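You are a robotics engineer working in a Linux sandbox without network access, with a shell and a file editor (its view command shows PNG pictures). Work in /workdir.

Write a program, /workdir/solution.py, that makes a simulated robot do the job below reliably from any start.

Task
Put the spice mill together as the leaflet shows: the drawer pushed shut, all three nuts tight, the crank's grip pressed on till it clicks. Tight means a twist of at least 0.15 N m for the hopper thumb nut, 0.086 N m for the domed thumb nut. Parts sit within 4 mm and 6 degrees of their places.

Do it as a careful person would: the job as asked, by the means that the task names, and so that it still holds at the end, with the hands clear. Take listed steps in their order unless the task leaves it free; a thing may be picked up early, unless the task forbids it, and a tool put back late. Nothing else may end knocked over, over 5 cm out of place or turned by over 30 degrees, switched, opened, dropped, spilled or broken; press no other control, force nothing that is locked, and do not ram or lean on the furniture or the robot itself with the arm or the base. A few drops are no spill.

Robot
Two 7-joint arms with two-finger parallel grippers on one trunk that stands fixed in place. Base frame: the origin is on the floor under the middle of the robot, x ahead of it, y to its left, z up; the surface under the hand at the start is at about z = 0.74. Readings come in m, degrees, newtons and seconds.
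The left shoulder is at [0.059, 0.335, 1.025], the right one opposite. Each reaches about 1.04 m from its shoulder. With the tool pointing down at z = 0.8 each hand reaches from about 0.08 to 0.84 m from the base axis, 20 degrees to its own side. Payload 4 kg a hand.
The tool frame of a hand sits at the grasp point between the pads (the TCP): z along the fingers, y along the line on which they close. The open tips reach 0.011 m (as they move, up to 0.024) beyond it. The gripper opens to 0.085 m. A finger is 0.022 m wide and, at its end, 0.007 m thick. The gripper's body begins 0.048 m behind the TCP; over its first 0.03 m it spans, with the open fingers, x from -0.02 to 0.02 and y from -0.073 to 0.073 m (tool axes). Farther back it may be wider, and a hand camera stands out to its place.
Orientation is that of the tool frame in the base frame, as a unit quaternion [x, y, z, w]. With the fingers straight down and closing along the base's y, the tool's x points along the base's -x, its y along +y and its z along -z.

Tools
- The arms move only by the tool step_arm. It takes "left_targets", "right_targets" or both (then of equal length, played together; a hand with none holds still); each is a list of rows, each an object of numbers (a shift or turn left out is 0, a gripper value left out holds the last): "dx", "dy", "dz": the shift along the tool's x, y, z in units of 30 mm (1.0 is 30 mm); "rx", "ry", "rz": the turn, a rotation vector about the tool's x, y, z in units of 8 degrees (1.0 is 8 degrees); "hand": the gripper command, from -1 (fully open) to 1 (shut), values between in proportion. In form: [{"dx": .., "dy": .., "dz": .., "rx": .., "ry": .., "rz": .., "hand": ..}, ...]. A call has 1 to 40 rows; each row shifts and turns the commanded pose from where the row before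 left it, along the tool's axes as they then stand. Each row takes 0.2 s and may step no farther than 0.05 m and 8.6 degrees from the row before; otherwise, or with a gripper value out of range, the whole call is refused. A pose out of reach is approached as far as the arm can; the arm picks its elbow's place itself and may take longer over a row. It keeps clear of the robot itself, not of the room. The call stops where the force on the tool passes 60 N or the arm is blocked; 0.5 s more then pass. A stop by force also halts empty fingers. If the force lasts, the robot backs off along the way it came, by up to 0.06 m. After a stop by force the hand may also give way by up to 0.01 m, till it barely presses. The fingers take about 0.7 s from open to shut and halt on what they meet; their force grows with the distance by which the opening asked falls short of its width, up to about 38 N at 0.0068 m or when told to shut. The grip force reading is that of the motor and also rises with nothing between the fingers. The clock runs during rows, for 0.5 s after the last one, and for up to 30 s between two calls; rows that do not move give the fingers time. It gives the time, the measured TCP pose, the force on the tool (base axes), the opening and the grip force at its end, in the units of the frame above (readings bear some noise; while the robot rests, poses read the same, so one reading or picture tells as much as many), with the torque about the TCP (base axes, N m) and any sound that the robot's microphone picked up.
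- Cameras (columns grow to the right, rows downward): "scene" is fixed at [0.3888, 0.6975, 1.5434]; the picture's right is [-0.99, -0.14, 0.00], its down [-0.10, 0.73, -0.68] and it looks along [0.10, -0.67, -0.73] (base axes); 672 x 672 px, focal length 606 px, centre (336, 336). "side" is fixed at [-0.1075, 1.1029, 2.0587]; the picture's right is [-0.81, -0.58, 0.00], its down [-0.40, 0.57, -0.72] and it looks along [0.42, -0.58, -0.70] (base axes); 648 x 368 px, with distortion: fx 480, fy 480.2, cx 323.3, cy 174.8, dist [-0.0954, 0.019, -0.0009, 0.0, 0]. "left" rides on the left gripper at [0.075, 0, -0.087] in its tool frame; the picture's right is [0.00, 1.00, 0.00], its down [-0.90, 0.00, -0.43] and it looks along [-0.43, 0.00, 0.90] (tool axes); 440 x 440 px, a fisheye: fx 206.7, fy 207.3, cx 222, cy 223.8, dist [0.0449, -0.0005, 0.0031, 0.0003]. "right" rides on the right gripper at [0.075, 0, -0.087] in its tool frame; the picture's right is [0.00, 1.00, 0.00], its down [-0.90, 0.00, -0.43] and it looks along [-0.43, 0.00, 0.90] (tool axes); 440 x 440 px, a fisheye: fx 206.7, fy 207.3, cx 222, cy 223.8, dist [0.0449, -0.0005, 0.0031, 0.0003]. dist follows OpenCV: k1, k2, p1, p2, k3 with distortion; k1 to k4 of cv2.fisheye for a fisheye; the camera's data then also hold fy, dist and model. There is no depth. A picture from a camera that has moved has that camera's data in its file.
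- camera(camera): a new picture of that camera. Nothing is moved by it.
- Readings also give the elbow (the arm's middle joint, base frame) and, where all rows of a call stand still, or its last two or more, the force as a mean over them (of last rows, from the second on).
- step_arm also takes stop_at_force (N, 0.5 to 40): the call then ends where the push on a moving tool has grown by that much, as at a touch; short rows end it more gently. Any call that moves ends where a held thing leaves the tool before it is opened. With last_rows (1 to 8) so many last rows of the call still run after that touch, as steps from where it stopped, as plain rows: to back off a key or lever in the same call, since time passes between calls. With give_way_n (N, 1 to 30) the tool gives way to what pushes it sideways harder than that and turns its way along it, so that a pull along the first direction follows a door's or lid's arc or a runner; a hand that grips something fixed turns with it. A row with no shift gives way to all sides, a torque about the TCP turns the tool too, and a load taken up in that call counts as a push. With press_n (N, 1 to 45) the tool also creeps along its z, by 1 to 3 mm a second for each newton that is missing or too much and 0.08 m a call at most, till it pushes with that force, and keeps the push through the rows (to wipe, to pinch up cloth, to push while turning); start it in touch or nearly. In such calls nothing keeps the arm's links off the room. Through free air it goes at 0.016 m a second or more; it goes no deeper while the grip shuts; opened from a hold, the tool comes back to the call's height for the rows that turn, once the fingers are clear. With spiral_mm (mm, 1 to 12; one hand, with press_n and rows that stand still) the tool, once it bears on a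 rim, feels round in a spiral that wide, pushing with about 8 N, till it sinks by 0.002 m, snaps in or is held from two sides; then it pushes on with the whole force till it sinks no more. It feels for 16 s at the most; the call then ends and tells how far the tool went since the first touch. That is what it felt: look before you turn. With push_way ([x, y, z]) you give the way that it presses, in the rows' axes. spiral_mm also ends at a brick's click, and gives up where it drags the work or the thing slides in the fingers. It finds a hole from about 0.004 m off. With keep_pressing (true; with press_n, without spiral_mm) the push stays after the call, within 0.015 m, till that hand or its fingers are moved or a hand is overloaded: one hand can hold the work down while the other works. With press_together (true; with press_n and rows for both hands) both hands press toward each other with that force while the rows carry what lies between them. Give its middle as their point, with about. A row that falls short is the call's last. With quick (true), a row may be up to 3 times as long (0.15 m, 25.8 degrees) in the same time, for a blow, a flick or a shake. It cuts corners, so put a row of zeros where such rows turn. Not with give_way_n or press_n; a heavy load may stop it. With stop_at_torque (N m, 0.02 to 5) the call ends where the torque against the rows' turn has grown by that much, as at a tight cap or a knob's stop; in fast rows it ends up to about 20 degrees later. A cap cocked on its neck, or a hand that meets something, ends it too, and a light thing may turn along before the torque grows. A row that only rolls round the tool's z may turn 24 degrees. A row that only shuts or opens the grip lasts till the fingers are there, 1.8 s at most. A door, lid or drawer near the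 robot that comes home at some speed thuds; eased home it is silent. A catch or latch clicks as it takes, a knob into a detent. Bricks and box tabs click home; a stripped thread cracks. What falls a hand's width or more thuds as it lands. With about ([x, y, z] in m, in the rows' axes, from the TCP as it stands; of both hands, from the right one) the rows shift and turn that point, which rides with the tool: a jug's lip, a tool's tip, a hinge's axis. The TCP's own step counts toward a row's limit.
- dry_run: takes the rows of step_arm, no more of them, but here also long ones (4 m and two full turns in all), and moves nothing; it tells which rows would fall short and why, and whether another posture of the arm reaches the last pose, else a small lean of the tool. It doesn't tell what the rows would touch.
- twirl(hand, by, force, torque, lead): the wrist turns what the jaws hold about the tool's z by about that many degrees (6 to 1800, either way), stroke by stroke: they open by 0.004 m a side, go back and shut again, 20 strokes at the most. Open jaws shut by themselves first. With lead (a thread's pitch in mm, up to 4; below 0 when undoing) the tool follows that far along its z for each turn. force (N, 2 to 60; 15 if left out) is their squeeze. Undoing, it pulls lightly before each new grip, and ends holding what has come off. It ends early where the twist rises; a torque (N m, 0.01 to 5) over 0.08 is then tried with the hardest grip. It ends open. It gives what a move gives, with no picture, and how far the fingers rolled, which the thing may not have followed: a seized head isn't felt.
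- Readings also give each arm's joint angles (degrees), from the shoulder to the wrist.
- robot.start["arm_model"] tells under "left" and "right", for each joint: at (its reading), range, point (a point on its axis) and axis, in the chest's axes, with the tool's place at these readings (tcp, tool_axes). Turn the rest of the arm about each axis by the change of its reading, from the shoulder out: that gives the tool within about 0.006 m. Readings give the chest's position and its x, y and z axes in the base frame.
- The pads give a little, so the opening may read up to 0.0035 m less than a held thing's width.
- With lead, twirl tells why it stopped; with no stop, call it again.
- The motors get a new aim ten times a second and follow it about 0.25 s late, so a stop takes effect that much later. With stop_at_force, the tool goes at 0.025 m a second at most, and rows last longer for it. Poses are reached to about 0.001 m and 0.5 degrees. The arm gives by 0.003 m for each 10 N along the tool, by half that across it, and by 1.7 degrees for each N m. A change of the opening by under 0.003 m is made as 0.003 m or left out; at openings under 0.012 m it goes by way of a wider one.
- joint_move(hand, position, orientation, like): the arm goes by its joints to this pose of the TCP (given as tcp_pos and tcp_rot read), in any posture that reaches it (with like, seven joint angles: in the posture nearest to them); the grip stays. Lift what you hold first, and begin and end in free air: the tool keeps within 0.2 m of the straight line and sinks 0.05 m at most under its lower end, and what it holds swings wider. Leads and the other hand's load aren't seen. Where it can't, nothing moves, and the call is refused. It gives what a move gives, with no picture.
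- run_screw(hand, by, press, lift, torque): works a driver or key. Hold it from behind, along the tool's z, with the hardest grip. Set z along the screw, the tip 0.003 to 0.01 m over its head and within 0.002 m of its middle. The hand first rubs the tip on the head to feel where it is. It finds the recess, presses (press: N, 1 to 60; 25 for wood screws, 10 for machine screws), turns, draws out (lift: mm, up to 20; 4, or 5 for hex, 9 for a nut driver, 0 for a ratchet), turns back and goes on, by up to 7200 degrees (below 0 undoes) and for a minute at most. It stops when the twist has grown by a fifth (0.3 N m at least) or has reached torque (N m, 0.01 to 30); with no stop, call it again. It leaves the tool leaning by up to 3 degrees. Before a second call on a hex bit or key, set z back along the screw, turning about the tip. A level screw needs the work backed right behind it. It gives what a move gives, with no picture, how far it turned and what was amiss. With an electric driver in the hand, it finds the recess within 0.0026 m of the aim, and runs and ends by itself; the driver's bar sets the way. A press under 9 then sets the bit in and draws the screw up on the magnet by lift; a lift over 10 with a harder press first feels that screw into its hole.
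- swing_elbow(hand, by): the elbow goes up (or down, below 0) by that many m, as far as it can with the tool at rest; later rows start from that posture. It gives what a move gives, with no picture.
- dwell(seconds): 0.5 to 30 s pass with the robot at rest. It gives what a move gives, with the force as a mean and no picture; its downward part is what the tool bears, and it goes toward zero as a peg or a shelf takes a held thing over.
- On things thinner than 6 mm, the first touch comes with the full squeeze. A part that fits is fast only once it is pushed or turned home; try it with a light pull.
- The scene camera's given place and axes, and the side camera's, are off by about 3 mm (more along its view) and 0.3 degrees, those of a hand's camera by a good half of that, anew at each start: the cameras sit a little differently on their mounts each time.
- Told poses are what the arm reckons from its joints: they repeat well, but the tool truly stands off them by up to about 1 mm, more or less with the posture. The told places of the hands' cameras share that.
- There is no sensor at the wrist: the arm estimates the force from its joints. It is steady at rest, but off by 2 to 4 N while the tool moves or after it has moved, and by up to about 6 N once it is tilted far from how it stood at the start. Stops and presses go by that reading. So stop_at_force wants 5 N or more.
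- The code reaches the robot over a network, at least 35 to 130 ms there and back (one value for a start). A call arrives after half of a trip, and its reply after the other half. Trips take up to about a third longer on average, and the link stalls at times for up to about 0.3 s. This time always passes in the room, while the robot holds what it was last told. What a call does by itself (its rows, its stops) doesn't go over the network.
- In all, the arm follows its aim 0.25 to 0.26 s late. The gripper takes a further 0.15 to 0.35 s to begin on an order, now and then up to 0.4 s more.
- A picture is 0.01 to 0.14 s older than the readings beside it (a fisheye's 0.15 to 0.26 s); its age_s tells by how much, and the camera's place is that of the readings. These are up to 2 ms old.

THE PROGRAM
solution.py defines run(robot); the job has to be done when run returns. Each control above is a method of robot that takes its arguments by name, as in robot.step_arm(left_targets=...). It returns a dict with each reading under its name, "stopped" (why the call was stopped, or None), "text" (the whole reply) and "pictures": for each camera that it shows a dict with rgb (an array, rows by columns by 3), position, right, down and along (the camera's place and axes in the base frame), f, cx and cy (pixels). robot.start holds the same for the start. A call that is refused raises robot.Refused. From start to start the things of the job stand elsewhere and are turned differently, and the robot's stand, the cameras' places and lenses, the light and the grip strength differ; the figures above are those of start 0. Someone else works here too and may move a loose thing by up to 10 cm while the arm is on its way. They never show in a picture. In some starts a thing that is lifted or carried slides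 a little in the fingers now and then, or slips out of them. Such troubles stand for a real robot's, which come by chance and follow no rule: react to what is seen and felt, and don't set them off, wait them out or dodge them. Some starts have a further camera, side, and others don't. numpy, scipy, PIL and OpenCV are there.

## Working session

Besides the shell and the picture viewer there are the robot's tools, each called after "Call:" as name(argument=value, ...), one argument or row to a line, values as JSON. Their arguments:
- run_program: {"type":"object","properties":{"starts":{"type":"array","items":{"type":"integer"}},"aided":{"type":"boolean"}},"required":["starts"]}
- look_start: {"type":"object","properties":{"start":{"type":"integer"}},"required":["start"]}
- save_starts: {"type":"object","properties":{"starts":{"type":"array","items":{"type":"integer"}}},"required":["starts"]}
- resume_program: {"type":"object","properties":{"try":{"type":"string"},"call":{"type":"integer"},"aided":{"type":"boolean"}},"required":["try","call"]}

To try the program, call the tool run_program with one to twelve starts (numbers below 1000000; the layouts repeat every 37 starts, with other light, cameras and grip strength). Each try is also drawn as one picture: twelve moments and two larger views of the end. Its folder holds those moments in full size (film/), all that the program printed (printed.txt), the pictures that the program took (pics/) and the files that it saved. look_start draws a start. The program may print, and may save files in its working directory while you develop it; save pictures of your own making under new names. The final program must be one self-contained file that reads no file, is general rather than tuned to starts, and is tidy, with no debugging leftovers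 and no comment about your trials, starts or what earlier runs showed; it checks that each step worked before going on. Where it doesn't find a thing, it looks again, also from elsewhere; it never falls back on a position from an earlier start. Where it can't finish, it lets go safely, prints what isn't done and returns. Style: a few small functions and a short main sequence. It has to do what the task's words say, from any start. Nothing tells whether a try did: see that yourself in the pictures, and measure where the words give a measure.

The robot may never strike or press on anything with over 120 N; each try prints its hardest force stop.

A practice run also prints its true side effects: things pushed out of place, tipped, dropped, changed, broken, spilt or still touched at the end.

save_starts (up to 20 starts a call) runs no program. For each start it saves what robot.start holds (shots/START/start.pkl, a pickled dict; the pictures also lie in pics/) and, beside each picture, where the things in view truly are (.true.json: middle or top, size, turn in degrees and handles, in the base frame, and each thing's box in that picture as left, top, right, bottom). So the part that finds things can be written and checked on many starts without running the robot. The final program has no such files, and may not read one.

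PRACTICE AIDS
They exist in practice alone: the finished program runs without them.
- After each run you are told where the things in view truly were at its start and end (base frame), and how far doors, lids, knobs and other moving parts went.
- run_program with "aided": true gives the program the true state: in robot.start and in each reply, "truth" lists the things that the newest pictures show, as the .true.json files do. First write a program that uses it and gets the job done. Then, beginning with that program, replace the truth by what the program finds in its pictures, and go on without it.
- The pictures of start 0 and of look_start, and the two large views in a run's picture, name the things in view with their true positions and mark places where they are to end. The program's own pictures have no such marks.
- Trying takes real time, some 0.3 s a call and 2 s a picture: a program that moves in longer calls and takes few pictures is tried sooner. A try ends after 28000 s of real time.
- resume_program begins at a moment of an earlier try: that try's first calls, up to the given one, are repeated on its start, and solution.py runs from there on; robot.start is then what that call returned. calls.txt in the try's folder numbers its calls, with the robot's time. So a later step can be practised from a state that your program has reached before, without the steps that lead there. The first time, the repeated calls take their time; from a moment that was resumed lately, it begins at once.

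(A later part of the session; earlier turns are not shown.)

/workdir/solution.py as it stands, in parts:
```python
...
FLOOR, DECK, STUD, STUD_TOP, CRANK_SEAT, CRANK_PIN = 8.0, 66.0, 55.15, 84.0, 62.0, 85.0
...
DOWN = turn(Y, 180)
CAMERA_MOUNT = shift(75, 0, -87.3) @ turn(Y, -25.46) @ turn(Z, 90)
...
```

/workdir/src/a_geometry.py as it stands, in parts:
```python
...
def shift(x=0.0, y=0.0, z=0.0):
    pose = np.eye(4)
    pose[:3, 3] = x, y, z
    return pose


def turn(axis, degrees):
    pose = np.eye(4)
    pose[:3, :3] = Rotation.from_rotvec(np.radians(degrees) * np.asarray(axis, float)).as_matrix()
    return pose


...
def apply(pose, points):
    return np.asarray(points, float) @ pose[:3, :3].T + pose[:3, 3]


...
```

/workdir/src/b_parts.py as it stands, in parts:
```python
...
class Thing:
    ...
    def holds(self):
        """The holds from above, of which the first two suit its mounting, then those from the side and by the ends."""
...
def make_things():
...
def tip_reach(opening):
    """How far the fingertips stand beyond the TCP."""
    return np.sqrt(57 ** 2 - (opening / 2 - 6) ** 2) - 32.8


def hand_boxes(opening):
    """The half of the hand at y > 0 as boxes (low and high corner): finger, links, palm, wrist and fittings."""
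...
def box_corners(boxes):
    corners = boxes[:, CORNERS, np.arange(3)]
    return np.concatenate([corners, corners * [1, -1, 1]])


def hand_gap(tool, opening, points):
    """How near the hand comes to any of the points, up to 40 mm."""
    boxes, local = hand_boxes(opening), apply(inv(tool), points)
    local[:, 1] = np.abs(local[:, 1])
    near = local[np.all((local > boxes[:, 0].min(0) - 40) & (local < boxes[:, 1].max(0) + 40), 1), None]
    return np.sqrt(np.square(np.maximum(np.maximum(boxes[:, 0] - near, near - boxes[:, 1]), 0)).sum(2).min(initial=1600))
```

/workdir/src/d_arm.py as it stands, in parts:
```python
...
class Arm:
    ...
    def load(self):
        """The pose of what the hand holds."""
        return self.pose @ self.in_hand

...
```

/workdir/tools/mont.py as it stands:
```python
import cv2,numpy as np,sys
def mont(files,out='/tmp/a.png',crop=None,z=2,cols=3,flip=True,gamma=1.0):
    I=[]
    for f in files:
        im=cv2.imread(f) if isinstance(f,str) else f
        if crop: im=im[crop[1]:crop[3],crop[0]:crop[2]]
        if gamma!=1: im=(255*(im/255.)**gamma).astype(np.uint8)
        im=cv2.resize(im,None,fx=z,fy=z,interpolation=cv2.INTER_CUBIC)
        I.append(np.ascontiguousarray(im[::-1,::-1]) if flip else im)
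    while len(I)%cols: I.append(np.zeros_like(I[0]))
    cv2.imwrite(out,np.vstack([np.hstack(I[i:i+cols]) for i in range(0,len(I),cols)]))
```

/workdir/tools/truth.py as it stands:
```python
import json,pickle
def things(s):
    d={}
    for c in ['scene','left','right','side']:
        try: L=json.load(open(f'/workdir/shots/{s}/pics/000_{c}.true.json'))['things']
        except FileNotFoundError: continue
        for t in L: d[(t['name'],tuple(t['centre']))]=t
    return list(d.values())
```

```bash
cd /workdir && cat tools/harness.py exp/full.py exp/upto.py tools/build.py tools/dev.py tools/plans.py; tail -n 3 /tmp/p2a; tail -n 3 /tmp/p2b
```

```text
# ================================================================ practice harness
import sys, pickle, base64, time, traceback
np.set_printoptions(precision=1, suppress=True, linewidth=200)
NAMES = {'case': 'mill case', 'drawer': 'mill drawer', 'ring': 'grinding ring', 'spindle': 'mill spindle', 'hopper': 'hopper',
         'crank': 'mill crank', 'first nut': 'hopper thumb nut', 'second nut': 'hopper thumb nut', 'domed nut': 'domed thumb nut',
         'grip': 'crank grip', 'board': 'grey work board', 'leaflet': 'leaflet'}
class Proxy:
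    def __init__(s, robot):
        s._r, s.n, s.start, s.Refused, s.t = robot, 0, dict(robot.start), robot.Refused, 0
        s.truth = robot.start.get('truth'); s.calls = open('calllog.txt', 'w', buffering=1)
    def __getattr__(s, k):
        f = getattr(s._r, k)
        def call(**kw):
            s.n += 1
            try: r = f(**kw)
            except s.Refused as e:
                s.calls.write(f'{s.n} {k} REFUSED {e}\n'); raise
            s.t = r.get('time', s.t); s.last = r
            if r.get('truth'): s.truth = r['truth']
            h = kw.get('hand') or kw.get('camera') or ('left' if 'left_targets' in kw else 'right')
            o = {a: (len(b) if isinstance(b, list) and a.endswith('targets') else b) for a, b in kw.items() if a not in ('position', 'orientation', 'like')}
            if k == 'dry_run': s.calls.write(f'{s.n} dry {r["text"][:200]!r}\n')
            elif h + '_tcp_pos' in r:
                s.calls.write(f'{s.n} {s.t} {k} {o} p={np.array(r[h+"_tcp_pos"])*1000} w={r[h+"_grip_width"]*1000:.1f} F={r[h+"_ft_force"]} T={r[h+"_wrist_torque"]} j={np.round(r[h+"_joint angles"]).astype(int)} {r["stopped"] or ""} {[(a, r[a]) for a in r if not a.startswith(("left_", "right_", "chest", "text", "pictures", "truth", "time", "stopped", "left j", "right j"))] or ""}\n')
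            return r
        return call
_look = Arm.look
VIEWS = []
def look(self):
    v = _look(self); p = self.robot.last['pictures'][self.name]; v.n = self.robot.n
    ok, jpg = cv2.imencode('.png', p['rgb'])
    pickle.dump(dict(pic={k: x for k, x in p.items() if k != 'rgb'}, png=jpg, tool=v.tool, mount=self.mount, opening=self.opening, hand=self.name,
                     poses={k: t.pose for k, t in self.bench.things.items()}, held=self.held and self.held.name, in_hand=self.in_hand, truth=self.robot.last.get('truth')),
                open(f'v{v.n:04d}.pkl', 'wb'))
    return v
Arm.look = look
def P(pose):
    return 'None' if pose is None else f'{pose[:3,3]} yaw {heading(pose[:3,0]):.1f} tilt {tilt_of(pose):.1f}' + (f' to {heading(pose[:3,2]):.0f}' if tilt_of(pose) > 0.3 else '')
def say(*a): print(f'[{ROBOT.n} {ROBOT.t:.0f}s]', *a, flush=True)
def ckpt(bench, tag, left):
    d = dict(n=ROBOT.n, start={k: ROBOT.start[k] for k in ('arm_model', 'chest axes', 'chest position')}, left=left, site=bench.site,
             things={k: {a: b for a, b in vars(t).items() if a in ('pose', 'seat')} for k, t in bench.things.items()},
             arms={a.name: dict(aim=None if a.aim is a.home else a.aim, mount=a.mount, cast=a.cast, held=a.held and a.held.name, in_hand=a.in_hand) for a in bench.arms})
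    pickle.dump(d, open(f'ck_{tag}.pkl', 'wb')); say('checkpoint', tag)
def truth_list():
    return [t for t in ROBOT.truth or [] if abs(t['centre'][1]) < 0.5]
def true_of(t, pose=None):
    c = apply(t.pose if pose is None else pose, t.shape.middle); m = [x for x in truth_list() if x['name'] == NAMES[t.name]]
    return min(m, key=lambda x: np.linalg.norm(np.array(x['centre']) * 1000 - c)) if m else None
def err(t):
    x = t.pose is not None and true_of(t)
    if not x: return ''
    return f"err {apply(t.pose, t.shape.middle) - np.array(x['centre']) * 1000} tilt {x['tilt']}" + (f" dyaw {wrap(heading(t.pose[:3, 0]) - x['yaw'], t.period):.1f}" if t.period else f" yaw {x['yaw']}")
def wrapped(name):
    def deco(g):
        f = globals()[name]; globals()[name] = lambda *a, **k: g(f, *a, **k)
    return deco
LAST = {}
@wrapped('best_fit')
def _(f, *a):
    r = f(*a); LAST['score'] = r[0]; return r
@wrapped('confirm')
def _(f, bench, thing, views):
    old = thing.pose; r = f(bench, thing, views)
    say('confirm', thing.name, '%.2f' % LAST['score'], 'moved', thing.pose[:3, 3] - old[:3, 3], '%.1f' % np.linalg.norm(rotvec(thing.pose @ inv(old))), err(thing), '' if r else 'FAILED'); return r
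@wrapped('search')
def _(f, bench, thing, spots, views):
    r = f(bench, thing, spots, views)
    say('search', thing.name, P(thing.pose), '' if thing.pose is None else '%.2f' % credit(bench, thing, thing.pose, nearest_views(bench, thing, thing.pose[:3, 3], views)), err(thing), r or ''); return r
@wrapped('refit')
def _(f, arm, view, **k):
    old, t = arm.in_hand, arm.held; f(arm, view, **k)
    say('in hand', t.name, arm.in_hand[:3, 3] - old[:3, 3], rotvec(arm.in_hand @ inv(old)), 'support %.2f %d' % support(t.shape, view.tool @ arm.in_hand, [view]), 'w %.1f' % arm.opening, err(t))
@wrapped('reseat')
def _(f, bench, part, views):
    f(bench, part, views); say('reseat', part.name, P(part.seat), 'support %.2f %d' % support(part.shape, part.pose, views, bench.hiders(part, part.pose)), err(part))
@wrapped('openness')
def _(f, *a):
    r = f(*a); say('openness %.2f' % r); return r
@wrapped('drawer_out')
def _(f, bench):
    r = f(bench); say('drawer out', r, err(bench.things['drawer'])); return r
@wrapped('leave')
def _(f, arm, seat):
    t, b = arm.held, arm.bench; say('leave', t.name, 'at', P(inv(b.case.pose @ seat) @ arm.load)); f(arm, seat)
    say('left', t.name, 'credit %.2f' % credit(b, t, t.pose, [LAST['view']]), err(t))
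@wrapped('sight')
def _(f, *a):
    r = f(*a); LAST['view'] = r[-1]; return r
@wrapped('plan_site')
def _(f, bench):
    t0 = time.process_time(); r = f(bench); say('plan_site', 'stay' if r[0] is bench.case.pose else P(r[0]), [t.name for t in r[1]], '%.0fs' % (time.process_time() - t0)); return r
@wrapped('plan_move')
def _(f, bench, thing):
    t0 = time.process_time(); r = f(bench, thing); a, h, p, g = r
    say('plan_move', thing.name, a.name, 'from', P(p), 'to', P(g), 'leans %.0f %.0f' % (180 - tilt_of(p @ h), 180 - tilt_of(g @ h)), '%.0fs' % (time.process_time() - t0)); return r
@wrapped('pick')
def _(f, arm, thing, hold, pose):
    say('pick', thing.name, arm.name, P(pose)); f(arm, thing, hold, pose)
def traced(step):
    def call(*a):
        try: return step(*a)
        except (Trouble, ROBOT.Refused) as e:
            say('TROUBLE', e, [f.name for f in traceback.extract_tb(e.__traceback__) if f.name not in ('_', '<lambda>', 'call')]); raise
    return call
let_go, survey = traced(let_go), traced(survey)
def begin(robot):
    global ROBOT
    sys.stdout = open('log.txt', 'w', buffering=1)
    ROBOT = Proxy(robot)
    d = CKPT and pickle.loads(base64.b64decode(CKPT))
    if d: ROBOT.start.update(d['start']); ROBOT.n = d['n']
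    bench = Bench(ROBOT); left = list(STEPS)
    if d:
        left, bench.site = d['left'], d['site']
        for k, v in d['things'].items(): vars(bench.things[k]).update(v)
        for a in bench.arms:
            vars(a).update(d['arms'][a.name]); a.held = a.held and bench.things[a.held]
            if a.aim is None: a.aim = a.home
    return bench, left
def steps(bench, left, until=None):
    while left and left[0] != until:
        say('STEP', left[0])
        if not attempt(ROBOT, bench, traced(STEPS[left[0]])): say('GAVE UP', left[0]); return False
        left.pop(0); ckpt(bench, '%02d' % (len(STEPS) - len(left)), left)
    return True
def run(robot):
    bench, left = begin(robot)
    try: main(bench, left)
    except Exception: say('CRASH'); traceback.print_exc(file=sys.stdout)
    say('END')
def main(bench, left):
    steps(bench, left); attempt(ROBOT, bench, stand_clear)
def main(bench, left):
    steps(bench, left, "set the grinding ring in")
"""usage: build.py [tail.py] [ckpt.pkl]  -> writes solution.py"""
import sys,glob,base64
src=''.join(open(f).read() for f in sorted(glob.glob('/workdir/src/?_*.py')))
if len(sys.argv)>1:
    src+=open('/workdir/tools/harness.py').read()
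    src+='\nCKPT=%r\n'%(base64.b64encode(open(sys.argv[2],'rb').read()) if len(sys.argv)>2 else None)
    src+=open(sys.argv[1]).read()
open('/workdir/solution.py','w').write(src); compile(src,'s','exec'); print(len(src.splitlines()),'lines')
import sys,pickle,glob,os,time,json
sys.path.insert(0,'/workdir/tools')
from mont import mont
from truth import things
DBG=[]
for f in sorted(glob.glob('/workdir/src/?_*.py')): exec(compile(open(f).read(),f,'exec'))
np.set_printoptions(precision=2,suppress=True,linewidth=200)
def rundir(run): return run if run.startswith('/') else sorted(glob.glob(f'/workdir/runs/*{run}'))[-1]
def vload(run,n,mount=None):
    d=pickle.load(open(n if isinstance(n,str) else f'{rundir(run)}/v{n:04d}.pkl','rb')); p=dict(d['pic'],rgb=cv2.imdecode(d['png'],1))
    v=View(p,d['tool']@(d['mount'] if mount is None else mount),d['tool'],d['opening']); v.raw=p['rgb']; v.d=d; return v
def vlist(run): return [int(os.path.basename(f)[1:5]) for f in sorted(glob.glob(rundir(run)+'/v0*.pkl')+glob.glob(rundir(run)+'/v1*.pkl'))]
def overlay(v,items,half=None,size=480,gamma=0.7,centre=None,label=None):
    pts=[v.project(apply(p,v.edges(s,p,[(s2,p2) for s2,p2 in items if p2 is not p])[:,0])) for s,p in items]
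    a=np.vstack(pts+[np.zeros((0,2))]); c=((a.min(0)+a.max(0))/2 if len(a) else np.array([220,220])) if centre is None else np.array(centre)
    half=half or ((a.max(0)-a.min(0)).max()/2+6 if len(a) else 220); z=size/2/half
    M=np.array([[-z,0,size/2+z*c[0]],[0,-z,size/2+z*c[1]]])
    im=cv2.warpAffine((255*(v.raw[:,:,::-1]/255.)**gamma).astype(np.uint8),M,(size,size),flags=cv2.INTER_CUBIC)
    for u in a@M[:,:2].T+M[:,2]: cv2.circle(im,(int(round(u[0]*8)),int(round(u[1]*8))),7,(0,0,255),-1,cv2.LINE_AA,3)
    if label is not None: cv2.putText(im,str(label),(4,16),0,0.5,(0,255,255),1)
    return im
def save(I,cols=3,out='/tmp/a.png'): mont(I,out=out,z=1,cols=cols,flip=False)
def rect(v,T,ur,vr,z=5,grid=10,gamma=0.6):
    a=np.arange(ur[0],ur[1],1/z); b=np.arange(vr[1],vr[0],-1/z)
    uv=v.project(apply(T,np.stack(np.broadcast_arrays(a[None],b[:,None],0),-1))).astype(np.float32)
    im=cv2.remap(v.raw[:,:,::-1].copy(),uv[...,0],uv[...,1],cv2.INTER_CUBIC)
    im=(255*(im/255.)**gamma).astype(np.uint8); g=im.copy()
    for x in np.arange(np.ceil(ur[0]/grid),ur[1]/grid):
        i=int(round((x*grid-ur[0])*z)); cv2.line(g,(i,0),(i,len(b)),(255,255,0),1); cv2.putText(im,str(int(x*grid)),(i-8,10),0,0.35,(0,0,255),1)
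    for x in np.arange(np.ceil(vr[0]/grid),vr[1]/grid):
        i=int(round((vr[1]-x*grid)*z)); cv2.line(g,(0,i),(len(a),i),(255,255,0),1); cv2.putText(im,str(int(x*grid)),(0,i+3),0,0.35,(0,0,255),1)
    return cv2.addWeighted(im,0.85,g,0.15,0)
def facing(v,p):
    d=v.eye-p; return shift(*p)@turn(Z,heading(d)+90)@turn(X,90)
def P(pose):
    return 'None' if pose is None else f'{pose[:3,3]} yaw {heading(pose[:3,0]):.1f} tilt {tilt_of(pose):.1f}' + (f' to {heading(pose[:3,2]):.0f}' if tilt_of(pose) > 0.3 else '')
def tpose(v,name,T=make_things()):
    N={'case':'mill case','drawer':'mill drawer','ring':'grinding ring','spindle':'mill spindle','hopper':'hopper','crank':'mill crank','first nut':'hopper thumb nut','second nut':'hopper thumb nut','domed nut':'domed thumb nut','grip':'crank grip'}
    m=[x for x in v.d['truth'] if x['name']==N[name]]; b=v.d['poses'][name]
    if not m: return None
    x=min(m,key=lambda x:0 if b is None else np.linalg.norm(np.array(x['centre'])*1000-b[:3,3]))
    return shift(*np.array(x['centre'])*1000)@turn(Z,x['yaw'])@shift(*-T[name].shape.middle)
def logged(run,pat): return re.findall(r'\[(\d+) \d+s\] '+pat,open(rundir(run)+'/log.txt').read())
import sys; sys.path.insert(0,'/workdir/tools')
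from dev import *
def empty_bench():
    st={'chest position':[0,0,1.025],'stopped':None}
    for h in ('left','right'): st.update({h+'_tcp_pos':[.4,0,1.1],h+'_tcp_rot':[0,1,0,0],h+'_grip_width':.085,h+'_joint angles':[0]*7})
    class R: start=st
    return Bench(R)
def bench_of(n):
    d=pickle.load(open(f'/workdir/layouts/{n}.pkl','rb')); B=empty_bench()
    for k,p in d['poses'].items(): B.things[k].pose=p
    for t in [B.case]+B.parts:
        if tilt_of(t.pose)<(2 if t.period else 6): t.pose=B.resting(t,upright(t.pose))
    return B
def move(B,t0):
    c=time.process_time()
    for t in with_neighbours(B,t0):
        plan=plan_move(B,t)
        if plan: break
    else: raise Trouble('no way '+t0.name)
    a,h,p,g=plan; B.put(t,g)
    print(f'  move {t.name} {a.name[0]} tilt {tilt_of(p):.0f}->{tilt_of(g):.0f} lean {180-tilt_of(p@h.pose):.0f}/{180-tilt_of(g@h.pose):.0f} w{h.width:.0f} l{h.length:.0f} to {g[:2,3].round()} {time.process_time()-c:.0f}s',flush=True)
def fetch_(B,t):
    for k in range(5):
        plan=tilt_of(t.pose)<2.5 and plan_mounting(B,t,[B.case.pose@s for s in t.seats])
        if plan: t.seat=inv(B.case.pose)@plan[3]; t.pose=plan[3]; return
        move(B,t)
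    raise Trouble('loop '+t.name)
def whole(B):
    T=B.things
    for _ in range(10):
        c=time.process_time(); B.site,bl=plan_site(B)
        if bl: move(B,bl[0])
        elif B.site is B.case.pose: break
        else: print('  carry case to',P(B.site),'l%d'%plan_mounting(B,B.case,[B.site])[1].length,'%.0fs'%(time.process_time()-c)); B.put(B.case,B.site)
    else: raise Trouble('site loop')
    fetch_(B,T['drawer']); T['drawer'].seat=SHUT; B.put(B.case,B.case.pose); B.site=None
    for k in ('ring','spindle','hopper','first nut','second nut'): fetch_(B,T[k])
    c,seat=plan_crank(B); print('  crank yaw',round(heading(seat[:3,0])),'base',round(heading((B.case.pose@seat)[:3,0])),round(c,2))
    T['crank'].seats=[seat]; T['grip'].seats=all_round(seat@shift(85,0,7))
    for k in ('crank','domed nut','grip'): fetch_(B,T[k])
if __name__=='__main__':
  for n in eval(sys.argv[1]):
    if not os.path.exists(f'/workdir/layouts/{n}.pkl'): continue
    B=bench_of(n); t0=time.process_time(); print('layout',n,'case',P(B.case.pose),flush=True)
    try: whole(B)
    except Trouble as e: print('  TROUBLE',e)
    print('  %.0fs'%(time.process_time()-t0),flush=True)
  crank yaw -135 base 92 -0.23
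  move grip l tilt 80->0 lean 30/50 w27 l11 to [ 483. -167.] 1s
  18s
layout 31 case [498.77 219.85 752.  ] yaw 81.6 tilt 0.0
  move hopper l tilt 0->0 lean 0/0 w22 l12 to [603. 335.] 1s
  move domed nut l tilt 119->90 lean 9/20 w24 l12 to [442.  68.] 1s
```

```bash
cd /workdir && pgrep -fa plans.py; grep -c layout /tmp/p2a /tmp/p2b; grep -h TROUBLE /tmp/p2a /tmp/p2b; sed -n '/^def tighten/,/^def square_spindle/p' /tmp/src_old/i_steps.py; sed -n '/^def lower/,/^def let_go/p' /tmp/src_old/h_skills.py; cat exp/play.py; cat /tmp/y.py; ls runs | tail -12
```

```text
/tmp/p2a:19
/tmp/p2b:15
def tighten(arm, nut, seat, torque):
    """Runs a nut down its thread to its seat, till it takes the torque."""
    hold = nut.top_holds()[0]
    _, pose = easiest(arm, nut, nut.alike(nut.pose), hold)
    nut.pose = pose
    come_down(arm, nut, hold)
    arm.set_fingers(nut.width - 3)
    arm.follow([arm.aim @ turn(Z, 6 * k) for k in range(6)], press_n=4)
    if not any(arm.twirl(720, torque) for _ in range(7)):
        raise Trouble(f"the {nut.name} did not get tight")
    for _ in range(3):
        before = arm.aim
        if arm.twirl(120, torque) and abs(rotvec(inv(before) @ arm.aim)[2]) < 15:
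            break
    nut.seat = seat
    arm.rise(50, 10)


def fit_nut(bench, name, side):
    nut, seat = bench.things[name], shift(side * STUD, side * STUD, NUT_SEAT)
    mount(bench, name, all_round(shift(z=THREAD) @ seat), STUD_TOP - NUT_SEAT - THREAD)
    arm = min(bench.arms, key=lambda arm: easiest(arm, nut, nut.alike(nut.pose), nut.top_holds()[0])[0] + (arm.aim is arm.home))
    tighten(arm, nut, seat, 0.2)


def plan_steadying(bench, crank):
    """The arm and pose for keeping the crank's end between the fingers while the other hand is on the nut, with a cost."""
    tool = crank @ shift(CRANK_PIN) @ turn(Y, 60) @ turn(Z, 180) @ DOWN @ shift(z=8 - tip_reach(22))
    points = bench.obstacles(*bench.riders(bench.case))[0]
    for arm in sorted(bench.arms, key=lambda arm: -arm.side * crank[1, 0]):
        joints = [arm.solve(tool @ shift(z=-back)) for back in (0, 35)]
        if (all(angles is not None for angles in joints) and hand_gap(tool @ shift(z=-35), 40, points) > 15
                and arm.partner.spans(shift(*crank[:3, 3] + 90 * Z) @ DOWN)):
            return abs(joints[0][4]) / 100 + abs(joints[0][6]) / 200 - arm.side * crank[1, 0], arm, tool
    return np.inf, None, None


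def square_spindle(bench, seat):
def lower(arm, seat, start):
    """Lets the load down on its seat in the case, feeling for the way from start mm over it on."""
    case = arm.bench.case

    def over(x, y, z):
        return case.pose @ shift(x, y, z) @ seat @ inv(arm.in_hand)

    arm.go(over(0, 0, start + 30), 12)
    sight(arm, case)
    arm.line(over(0, 0, start + 5), 10)
    height, misses = start + 1, 0
    while misses < len(PECKS):
        sight(arm, case)
        arm.settle(over(*PECKS[misses], height + 2))
        arm.line(over(*PECKS[misses], -2), 2, stop_at_force=5)
        reached = (inv(case.pose @ seat) @ arm.load)[2, 3]
        if reached < 2.5:
            return
        height, misses = reached, 0 if reached < height - 5 else misses + 1
        arm.rise(3)
    arm.rise(start + 10 - height, 5)
    raise Trouble(f"the {arm.held.name} did not go down on its seat")


def leave(arm, seat):
    """Lets go of a mounted part and looks that it stays on its seat."""
    bench, thing = arm.bench, arm.held
    arm.release()
    thing.seat = seat
    arm.rise(50, 10)
    if credit(bench, thing, bench.case.pose @ seat, sight(arm, bench.case)) < 0:
        thing.seat = thing.pose = None
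        raise Trouble(f"the {thing.name} is not on its seat")


def mount(bench, name, seats, start):
    thing = bench.things[name]
    if thing.seat is None:
        arm, seat = fetch(bench, thing, seats)
        lower(arm, seat, start)
        leave(arm, seat)


def let_go(bench):
def yaws():
    return [[t['yaw'] for t in truth_list() if t['name']==NAMES[n]] for n in ('spindle','crank','domed nut')]
def main(bench, left):
    grip, crank, case, dome = bench.things['grip'], bench.things['crank'], bench.case, bench.things['domed nut']
    bench.arms[0].park()
    _, arm, tool = plan_steadying(bench, crank.pose)
    take_turn(arm, 45); arm.go(tool @ shift(z=-35)); arm.line(tool, 6, stop_at_force=7); arm.set_fingers(22); arm.busy = True
    other = arm.partner; hold = dome.top_holds()[0]
    _, dome.pose = easiest(other, dome, dome.alike(dome.pose), hold); come_down(other, dome, hold); base = other.aim
    def note(tag):
        other.look(); say(tag, '%.1f' % heading(other.pose[:3, 0]), yaws(), other.reply[other.name + '_wrist_torque'][2], other.reply[other.name + '_ft_force'][2], '%.1f' % other.pose[2, 3], other.joints[6], other.stopped)
    def roll(a, **kw):
        n = int(abs(a) / 20) + 1
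        other.follow([other.aim @ turn(Z, a * j / n) for j in range(1, n + 1)], **kw)
    def twirl(by, lead, **k):
        other.read(other.robot.twirl(hand=other.name, by=by, lead=lead, force=15, **k)); other.aim = other.pose; t = other.stopped
        note('twirl %d %s' % (by, t))
    def regrip(a):
        other.set_fingers(34); other.line(base @ turn(Z, a)); other.set_fingers(0)
    twirl(-460, -1); twirl(100, 1)
    regrip(0); note('grip'); roll(-6); note('back 6'); roll(-12); note('back 18'); roll(-40); note('back 58')
    regrip(-100); note('grip')
    other.follow([other.aim] * 5, press_n=12)
    for k in range(3): roll(60, press_n=12); note('press')
    regrip(-100); note('grip')
    other.follow([other.aim] * 5, press_n=12)
    for k in range(3): roll(60, press_n=12); note('press')
    twirl(300, 1, torque=0.15)
    other.set_fingers(36); other.rise(50); note('end')
import sys; sys.path.insert(0,'/workdir/tools')
from dev import *
for run in ('028_start35','028_start30','028_start1','028_start2','028_start3','028_start5'):
    d=rundir(run); st=dict((int(a),b) for a,b in logged(run,'STEP (.*)'))
    n0=[k for k,v in st.items() if 'crank on' in v]
    if not n0: continue
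    print(run,{k:v[:14] for k,v in st.items() if k>=n0[0]}); out=[]
    for n in vlist(run):
        if n<n0[0]: continue
        T=pickle.load(open(f'{d}/v{n:04d}.pkl','rb'))['truth'] or []
        y={t['name']:t for t in T}
        if 'mill spindle' in y and 'mill crank' in y and y['mill crank']['centre'][2]>0.87 and y['mill crank']['centre'][2]<0.895:
            out.append('%d:%d'%(n,wrap(y['mill spindle']['yaw']-y['mill crank']['yaw'],90)))
    print(' '.join(out))
029_start35
030_start27
030_start35
030_start64
030_start72
031_start35
032_start35
033_start35
034_start35
035_start35
036_start35
037_start35
```

```bash
cd /workdir && grep -h twirl runs/028_start35/calllog.txt | cut -c1-420 | tail -14; cat tools/twirls.py tools/pecks.py tools/sv.py tools/detect.py
```

```text
302 497.8 twirl {'hand': 'right', 'by': 720, 'lead': 1.0, 'force': 15, 'torque': 0.2} p=[536.5 -58.9 859.3] w=32.8 F=[1.2, 2.5, 3.3] T=[-0.26, 0.06, 0.14] j=[ 36  42  10  80  -8  59 -65]  [('fingers rolled', 720.0), ('strokes', 6)]
303 557.1 twirl {'hand': 'right', 'by': 720, 'lead': 1.0, 'force': 15, 'torque': 0.2} p=[536.4 -58.1 857.8] w=32.4 F=[2.6, 4.7, 0.6] T=[-0.39, 0.2, 0.11] j=[ 35  43  10  79  -8  60 -65]  [('fingers rolled', 720.0), ('strokes', 6)]
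304 623.4 twirl {'hand': 'right', 'by': 720, 'lead': 1.0, 'force': 15, 'torque': 0.2} p=[537.3 -58.3 856.3] w=32.4 F=[0.5, 3.6, 1.7] T=[-0.28, 0.02, 0.13] j=[25 44 -9 78  8 60  1] the twist at the wrist rose to the torque asked for [('fingers rolled', 687.0), ('strokes', 7)]
305 634.9 twirl {'hand': 'right', 'by': 120, 'lead': 1.0, 'force': 15, 'torque': 0.2} p=[537.3 -58.3 856.4] w=32.4 F=[1.5, 4.5, 2.6] T=[-0.34, -0.09, 0.15] j=[25 44 -8 78  7 60 -1] the twist at the wrist rose to the torque asked for [('fingers rolled', 1.0), ('strokes', 2)]
342 732.0 twirl {'hand': 'right', 'by': 720, 'lead': 1.0, 'force': 15, 'torque': 0.2} p=[419.5  45.  859.3] w=32.8 F=[1.0, 3.8, 2.0] T=[-0.48, 0.2, 0.2] j=[  62   41   28   87  -22   57 -130]  [('fingers rolled', 720.0), ('strokes', 5)]
343 790.7 twirl {'hand': 'right', 'by': 720, 'lead': 1.0, 'force': 15, 'torque': 0.2} p=[419.4  44.2 858. ] w=33.6 F=[1.0, 2.8, 4.7] T=[-0.2, 0.09, 0.1] j=[  62   41   28   88  -21   56 -131]  [('fingers rolled', 720.0), ('strokes', 5)]
344 855.6 twirl {'hand': 'right', 'by': 720, 'lead': 1.0, 'force': 15, 'torque': 0.2} p=[419.6  45.4 855.8] w=32.4 F=[-0.6, 2.0, 0.2] T=[-0.1, -0.09, 0.11] j=[ 52  39  10  87  -9  54 -77] the twist at the wrist rose to the torque asked for [('fingers rolled', 681.0), ('strokes', 6)]
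345 867.5 twirl {'hand': 'right', 'by': 120, 'lead': 1.0, 'force': 15, 'torque': 0.2} p=[419.4  45.5 855.8] w=32.4 F=[-0.6, 3.4, 2.9] T=[-0.28, -0.1, 0.13] j=[ 52  39  11  87 -10  54 -80] the twist at the wrist rose to the torque asked for [('fingers rolled', 1.0), ('strokes', 2)]
450 1069.3 twirl {'hand': 'right', 'by': 720, 'lead': 1.0, 'force': 15, 'torque': 0.15} p=[477.2  -6.9 923.3] w=35.2 F=[2.8, 3.6, 2.8] T=[-0.43, 0.49, 0.09] j=[  64   41   47   81  -31   71 -176]  [('fingers rolled', 720.0), ('strokes', 5)]
451 1127.9 twirl {'hand': 'right', 'by': 720, 'lead': 1.0, 'force': 15, 'torque': 0.15} p=[477.   -6.1 921.9] w=35.6 F=[0.7, 2.1, 2.0] T=[-0.11, -0.08, 0.06] j=[  65   42   49   81  -31   72 -175]  [('fingers rolled', 720.0), ('strokes', 5)]
452 1186.4 twirl {'hand': 'right', 'by': 720, 'lead': 1.0, 'force': 15, 'torque': 0.15} p=[476.   -4.9 921.3] w=35.6 F=[1.7, 3.5, 4.3] T=[-0.34, 0.19, 0.13] j=[  66   43   50   81  -32   72 -175]  [('fingers rolled', 720.0), ('strokes', 5)]
453 1211.5 twirl {'hand': 'right', 'by': 720, 'lead': 1.0, 'force': 15, 'torque': 0.15} p=[477.8  -5.  921.2] w=35.6 F=[3.0, 3.5, 3.5] T=[-0.26, 0.41, 0.11] j=[38 36  0 79  1 65 -9] the twist at the wrist rose to the torque asked for [('fingers rolled', 37.0), ('strokes', 2)]
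454 1223.3 twirl {'hand': 'right', 'by': 120, 'lead': 1.0, 'force': 15, 'torque': 0.15} p=[477.3  -4.8 921.2] w=35.6 F=[-0.2, 2.5, 3.2] T=[-0.24, -0.03, 0.25] j=[ 39  36   2  79  -1  65 -17] the twist at the wrist rose to the torque asked for [('fingers rolled', 2.0), ('strokes', 2)]
import sys,re,glob
for d in sorted(glob.glob(f'/workdir/runs/{sys.argv[1]}_*')):
    out=[];last=-9
    for c in open(d+'/calllog.txt'):
        if ' twirl ' in c:
            n=int(c.split()[0]); r=re.search(r"rolled', ([-\d.]+)",c)
            out.append(('| ' if n>last+3 else '')+(r.group(1)[:-2] if r else '?')+('T' if 'torque asked' in c else 'r' if 'twist' in c else '')+(' heard' if 'heard' in c else '')); last=n
    print(d.split('_')[-1],*out)
import sys,re,glob
for d in sorted(glob.glob(f'/workdir/runs/{sys.argv[1]}_*')):
    log=open(d+'/log.txt').read().splitlines(); calls=open(d+'/calllog.txt').read().splitlines()
    st=[(int(c.split()[0]),float(re.search(r'p=\[\s*\S+\s+\S+\s+([\d.]+)',c).group(1))) for c in calls if "'stop_at_force': 5" in c]
    last=0; out=[]
    for l in log:
        m=re.match(r'\[(\d+) \d+s\] (pick|leave|TROUBLE the) (\w+)( nut)?',l)
        if not m: continue
        n=int(m.group(1))
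        if m.group(2)!='pick' and ('leave' in l or 'go down' in l):
            z=[h for k,h in st if last<k<=n]
            out.append(f"{m.group(3)}:{len(z)}"+(f"({z[0]-z[-1]:.0f})" if len(z)>1 else '')+('!' if 'TROUBLE' in l else ''))
        last=n
    print(d.split('_')[-1],*out)
import sys; sys.path.insert(0,'/workdir/tools')
from dev import *
def sdir(s): return sorted(glob.glob(f'/workdir/runs/02[3-9]_start{s}'))[-1]
STARTS=[s for s in range(37) if s!=27]
def survey_views(s, cal=True):
    d=sdir(s); V=[vload(d,n) for n in vlist(d)]
    for h in ('left','right'):
        W=[v for v in V if v.d['hand']==h]
        class A: mount=CAMERA_MOUNT
        if cal: Arm.calibrate(A(),W)
    return V
def struth(s):
    d=sdir(s); T=pickle.load(open(d+'/end_truth.pkl','rb')); T0=pickle.load(open(d+'/start_info.pkl','rb'))['truth']
    for n in vlist(d): T0=T0+pickle.load(open(f'{d}/v{n:04d}.pkl','rb'))['truth']
    out=[t for t in T if abs(t['centre'][1])<0.5]
    for t in T0:
        if abs(t['centre'][1])<0.5 and not any(o['name']==t['name'] and np.linalg.norm(np.subtract(o['centre'],t['centre']))<0.03 for o in out): out.append(t)
    return out
def struth(s):
    d=sdir(s); T0=[]
    for n in vlist(d)[::-1]: T0=T0+pickle.load(open(f'{d}/v{n:04d}.pkl','rb'))['truth']
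    T0+=pickle.load(open(d+'/start_info.pkl','rb'))['truth']; out=[]
    for t in T0:
        if abs(t['centre'][1])<0.5 and not any(o['name']==t['name'] and np.linalg.norm(np.subtract(o['centre'],t['centre']))<0.02 for o in out): out.append(t)
    return out
NAMES = {'case': 'mill case', 'drawer': 'mill drawer', 'ring': 'grinding ring', 'spindle': 'mill spindle', 'hopper': 'hopper',
         'crank': 'mill crank', 'first nut': 'hopper thumb nut', 'second nut': 'hopper thumb nut', 'domed nut': 'domed thumb nut',
         'grip': 'crank grip', 'board': 'grey work board', 'leaflet': 'leaflet'}
def seed(bench,T):
    for k, t in bench.things.items():
        m = [x for x in T if x['name'] == NAMES[k]]; m = m[1:] if k == 'second nut' else m
        x = m[0]; c = np.array(x['centre']) * 1000; t.truth=x
        if k == 'board': t.pose = shift(c[0], c[1], 740) @ turn(Z, x['yaw'] + 90)
        elif k == 'leaflet': t.pose = shift(c[0], c[1], 740) @ turn(Z, x['yaw'] + 90) @ shift(-96) @ turn(Y, 36)
        else: t.pose = shift(*c) @ turn(Z, x['yaw']) @ turn(X, x['tilt']) @ shift(*-t.shape.middle)
# runs the search on the saved surveys, fills gaps from the truth, and saves the poses for offline planning
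import sys; sys.path.insert(0,'/workdir/tools')
from sv import *
B=Bench(); os.makedirs('/workdir/layouts',exist_ok=True)
for s in eval(sys.argv[1]):
    V=survey_views(s); TR=struth(s); seed(B,TR); true={k:t.pose for k,t in B.things.items()}
    for t in [B.case]+B.parts: t.pose=None
    for h in ('left','right'):
        W=[v for v in V if v.d['hand']==h]; c=colour_cast(B,W)
        for v in W: v.tint-=c
    for t in [B.case]+B.parts:
        search(B,t,V[2:]); bad=t.pose is None
        if not bad:
            c=apply(t.pose,t.shape.middle); x=min([x for x in TR if x['name']==NAMES[t.name]],key=lambda x:np.linalg.norm(np.array(x['centre'])*1000-c)); e=c-np.array(x['centre'])*1000
            bad=np.linalg.norm(e)>5 or abs(tilt_of(t.pose)-x['tilt'])>6 or t.period and abs(wrap(heading(t.pose[:3,0])-x['yaw'],180 if t is B.case else t.period))>4
            if t is B.case and abs(wrap(heading(t.pose[:3,0])-x['yaw']))>90: t.pose=t.pose@turn(Z,180)
            if bad: print(s,t.name,e.round(1),round(tilt_of(t.pose)),x['tilt'],flush=True)
        if t.pose is None or bad and np.linalg.norm(e)>15:
            sc,p=match(B,t,apply(true[t.name],t.shape.middle),V); print(s,t.name,'missed',t.truth['centre'],t.truth['tilt'],'at truth %.2f'%sc,flush=True); t.pose=p if sc>0.45 else B.resting(t,true[t.name])
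    pickle.dump(dict(poses={k:t.pose for k,t in B.things.items()},info=pickle.load(open(sdir(s)+'/start_info.pkl','rb'))),open(f'/workdir/layouts/{s%37}.pkl','wb'))
```

```bash
cd /workdir && tail -n 22 runs/037_start35/log.txt | cut -c1-170; python3 - <<'E'
import pickle
d=pickle.load(open('/workdir/layouts/0.pkl','rb'))['info']
for h in ('left','right'): print([j['range'] for j in d['arm_model'][h]['joints']] if 'joints' in d['arm_model'][h] else d['arm_model'][h])
E
cat > /tmp/c.py <<'E'
import sys; sys.path.insert(0,'/workdir/tools')
from dev import *
def pts(tool,o):
    P=[]
    for c in box_corners(hand_boxes(o)).astype(float):
        lo,hi=c.min(0),c.max(0); P.append(np.stack(np.meshgrid(*[np.linspace(a,b,7) for a,b in zip(lo,hi)]),-1).reshape(-1,3))
    return apply(tool,np.concatenate(P))
T=make_things(); d=T['domed nut']
for lean in (48,60,72):
    tool=shift(CRANK_PIN) @ turn(Y, lean) @ turn(Z, 180) @ DOWN @ shift(z=8 - tip_reach(22))
    p=pts(tool,22); print(lean,'cam',apply(tool,CAMERA_MOUNT[:3,3]),[round(hand_gap(shift(z=12)@turn(Z,a)@d.holds[0].pose,34,p)) for a in range(0,360,30)])
E
python3 /tmp/c.py
```

```text
[589 1418s] confirm domed nut 0.62 moved [0.5 2.3 0. ] 0.0 err [-0.9 -1.7 -0.3] tilt 3 yaw 42.0 
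[591 1421s] confirm domed nut 0.67 moved [ 0.1 -0.2  0. ] 0.0 err [-0.8 -1.8 -0.3] tilt 3 yaw 42.0 
[595 1475s] twirl -460 None 147.2 [[50.0], [49.0], [129.0]] 0.05 2.4 921.7 88.2 None
[597 1484s] twirl 100 None 47.3 [[46.0], [48.0], [29.0]] 0.13 4.8 921.7 2.8 None
[601 1488s] grip 48.3 [[46.0], [48.0], [30.0]] 0.05 4.6 918.7 3.3 None
[603 1489s] back 6 54.5 [[48.0], [49.0], [36.0]] 0.02 3.1 918.6 8.7 None
[605 1490s] back 18 66.4 [[49.0], [48.0], [47.0]] 0.07 3.9 918.6 18.8 None
[607 1492s] back 58 106.4 [[51.0], [49.0], [87.0]] 0.17 3.6 918.5 53.6 None
[611 1497s] grip 148.2 [[50.0], [49.0], [87.0]] 0.16 3.3 918.7 90.0 None
[614 1502s] press 88.4 [[49.0], [47.0], [27.0]] 0.16 12.6 918.2 38.1 None
[616 1504s] press 28.6 [[47.0], [47.0], [-33.0]] 0.2 14.9 917.9 -13.8 None
[618 1507s] press -31.5 [[45.0], [47.0], [-93.0]] 0.01 11.3 918.0 -65.8 None
[622 1515s] grip 147.5 [[49.0], [51.0], [-90.0]] -0.18 2.1 913.0 89.5 None
[625 1520s] press 89.3 [[40.0], [39.0], [-115.0]] 0.67 8.6 910.7 39.2 None
[627 1522s] press 30.7 [[39.0], [37.0], [-133.0]] 1.11 11.4 908.1 -11.9 None
[629 1525s] press -9.9 [[59.0], [60.0], [-128.0]] 0.11 3.3 903.2 -46.0 stopped in row 4 (right hand): the held thing left the tool; the commanded pose is now the measured
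[631 1527s] twirl 300 the jaws are shut, and hold nothing -10.0 [[59.0], [60.0], [-128.0]] 0.09 3.1 902.9 -46.1 the jaws are shut, and hold nothing
[634 1531s] end -10.1 [[59.0], [60.0], [-128.0]] 0.01 1.2 953.2 -46.3 None
[634 1531s] END
{'at': [1.06, 9.99, -22.38, 89.4, 3.85, 81.36, 156.22], 'range': [[-175.0, 175.0], [-126.0, 126.0], [-175.0, 175.0], [2.0, 145.0], [-175.0, 175.0], [-117.0, 117.0], [-175.0, 175.0]], 'point': [[0.06, 0.33, -0.1284], [0.0601, 0.3354, 0.0], [0.0967, 0.3411, 0.2072], [0.1307, 0.3345, 0.4148], [0.3168, 0.2458, 0.3839], [0.4127, 0.2036, 0.3681], [0.4127, 0.2035, 0.2006]], 'axis': [[0.0, 0.0, -1.0], [0.0185, 0.9998, 0.0], [0.1734, -0.0032, 0.9849], [0.392, 0.9176, -0.066], [0.9052, -0.3975, -0.1501], [0.4021, 0.9156, 0.0004], [0.0003, 0.0003, -1.0]], 'slides': [False, False, False, False, False, False, False], 'tcp': [0.4127, 0.2035, 0.0585], 'tool_axes': [[-1.0, -0.0011, -0.0003], [-0.0011, 1.0, 0.0003], [0.0003, 0.0003, -1.0]]}
{'at': [6.11, 19.48, -31.8, 78.85, 10.24, 84.41, 142.54], 'range': [[-175.0, 175.0], [-126.0, 126.0], [-175.0, 175.0], [2.0, 145.0], [-175.0, 175.0], [-117.0, 117.0], [-175.0, 175.0]], 'point': [[0.06, -0.33, -0.1284], [0.0606, -0.3353, 0.0], [0.131, -0.3342, 0.1983], [0.197, -0.3217, 0.3978], [0.3581, -0.1906, 0.379], [0.4418, -0.1264, 0.3688], [0.442, -0.1263, 0.2014]], 'axis': [[0.0, 0.0, 1.0], [-0.1064, 0.9943, 0.0], [-0.3315, -0.0355, -0.9428], [-0.5845, 0.7922, 0.1757], [-0.7907, -0.6046, 0.0958], [-0.6075, 0.7943, -0.0012], [-0.002, 0.0, 1.0]], 'slides': [False, False, False, False, False, False, False], 'tcp': [0.4423, -0.1263, 0.0593], 'tool_axes': [[-1.0, 0.0008, -0.002], [0.0008, 1.0, 0.0], [0.002, 0.0, -1.0]]}
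48 cam [211.94  -0.    13.37] [40, 40, 40, 40, 40, 33, 23, 33, 40, 40, 40, 40]
60 cam [211.94  -0.   -13.31] [40, 40, 40, 40, 40, 40, 40, 40, 40, 40, 40, 40]
72 cam [206.4   -0.   -39.41] [40, 40, 40, 40, 40, 40, 40, 40, 40, 40, 40, 40]
```

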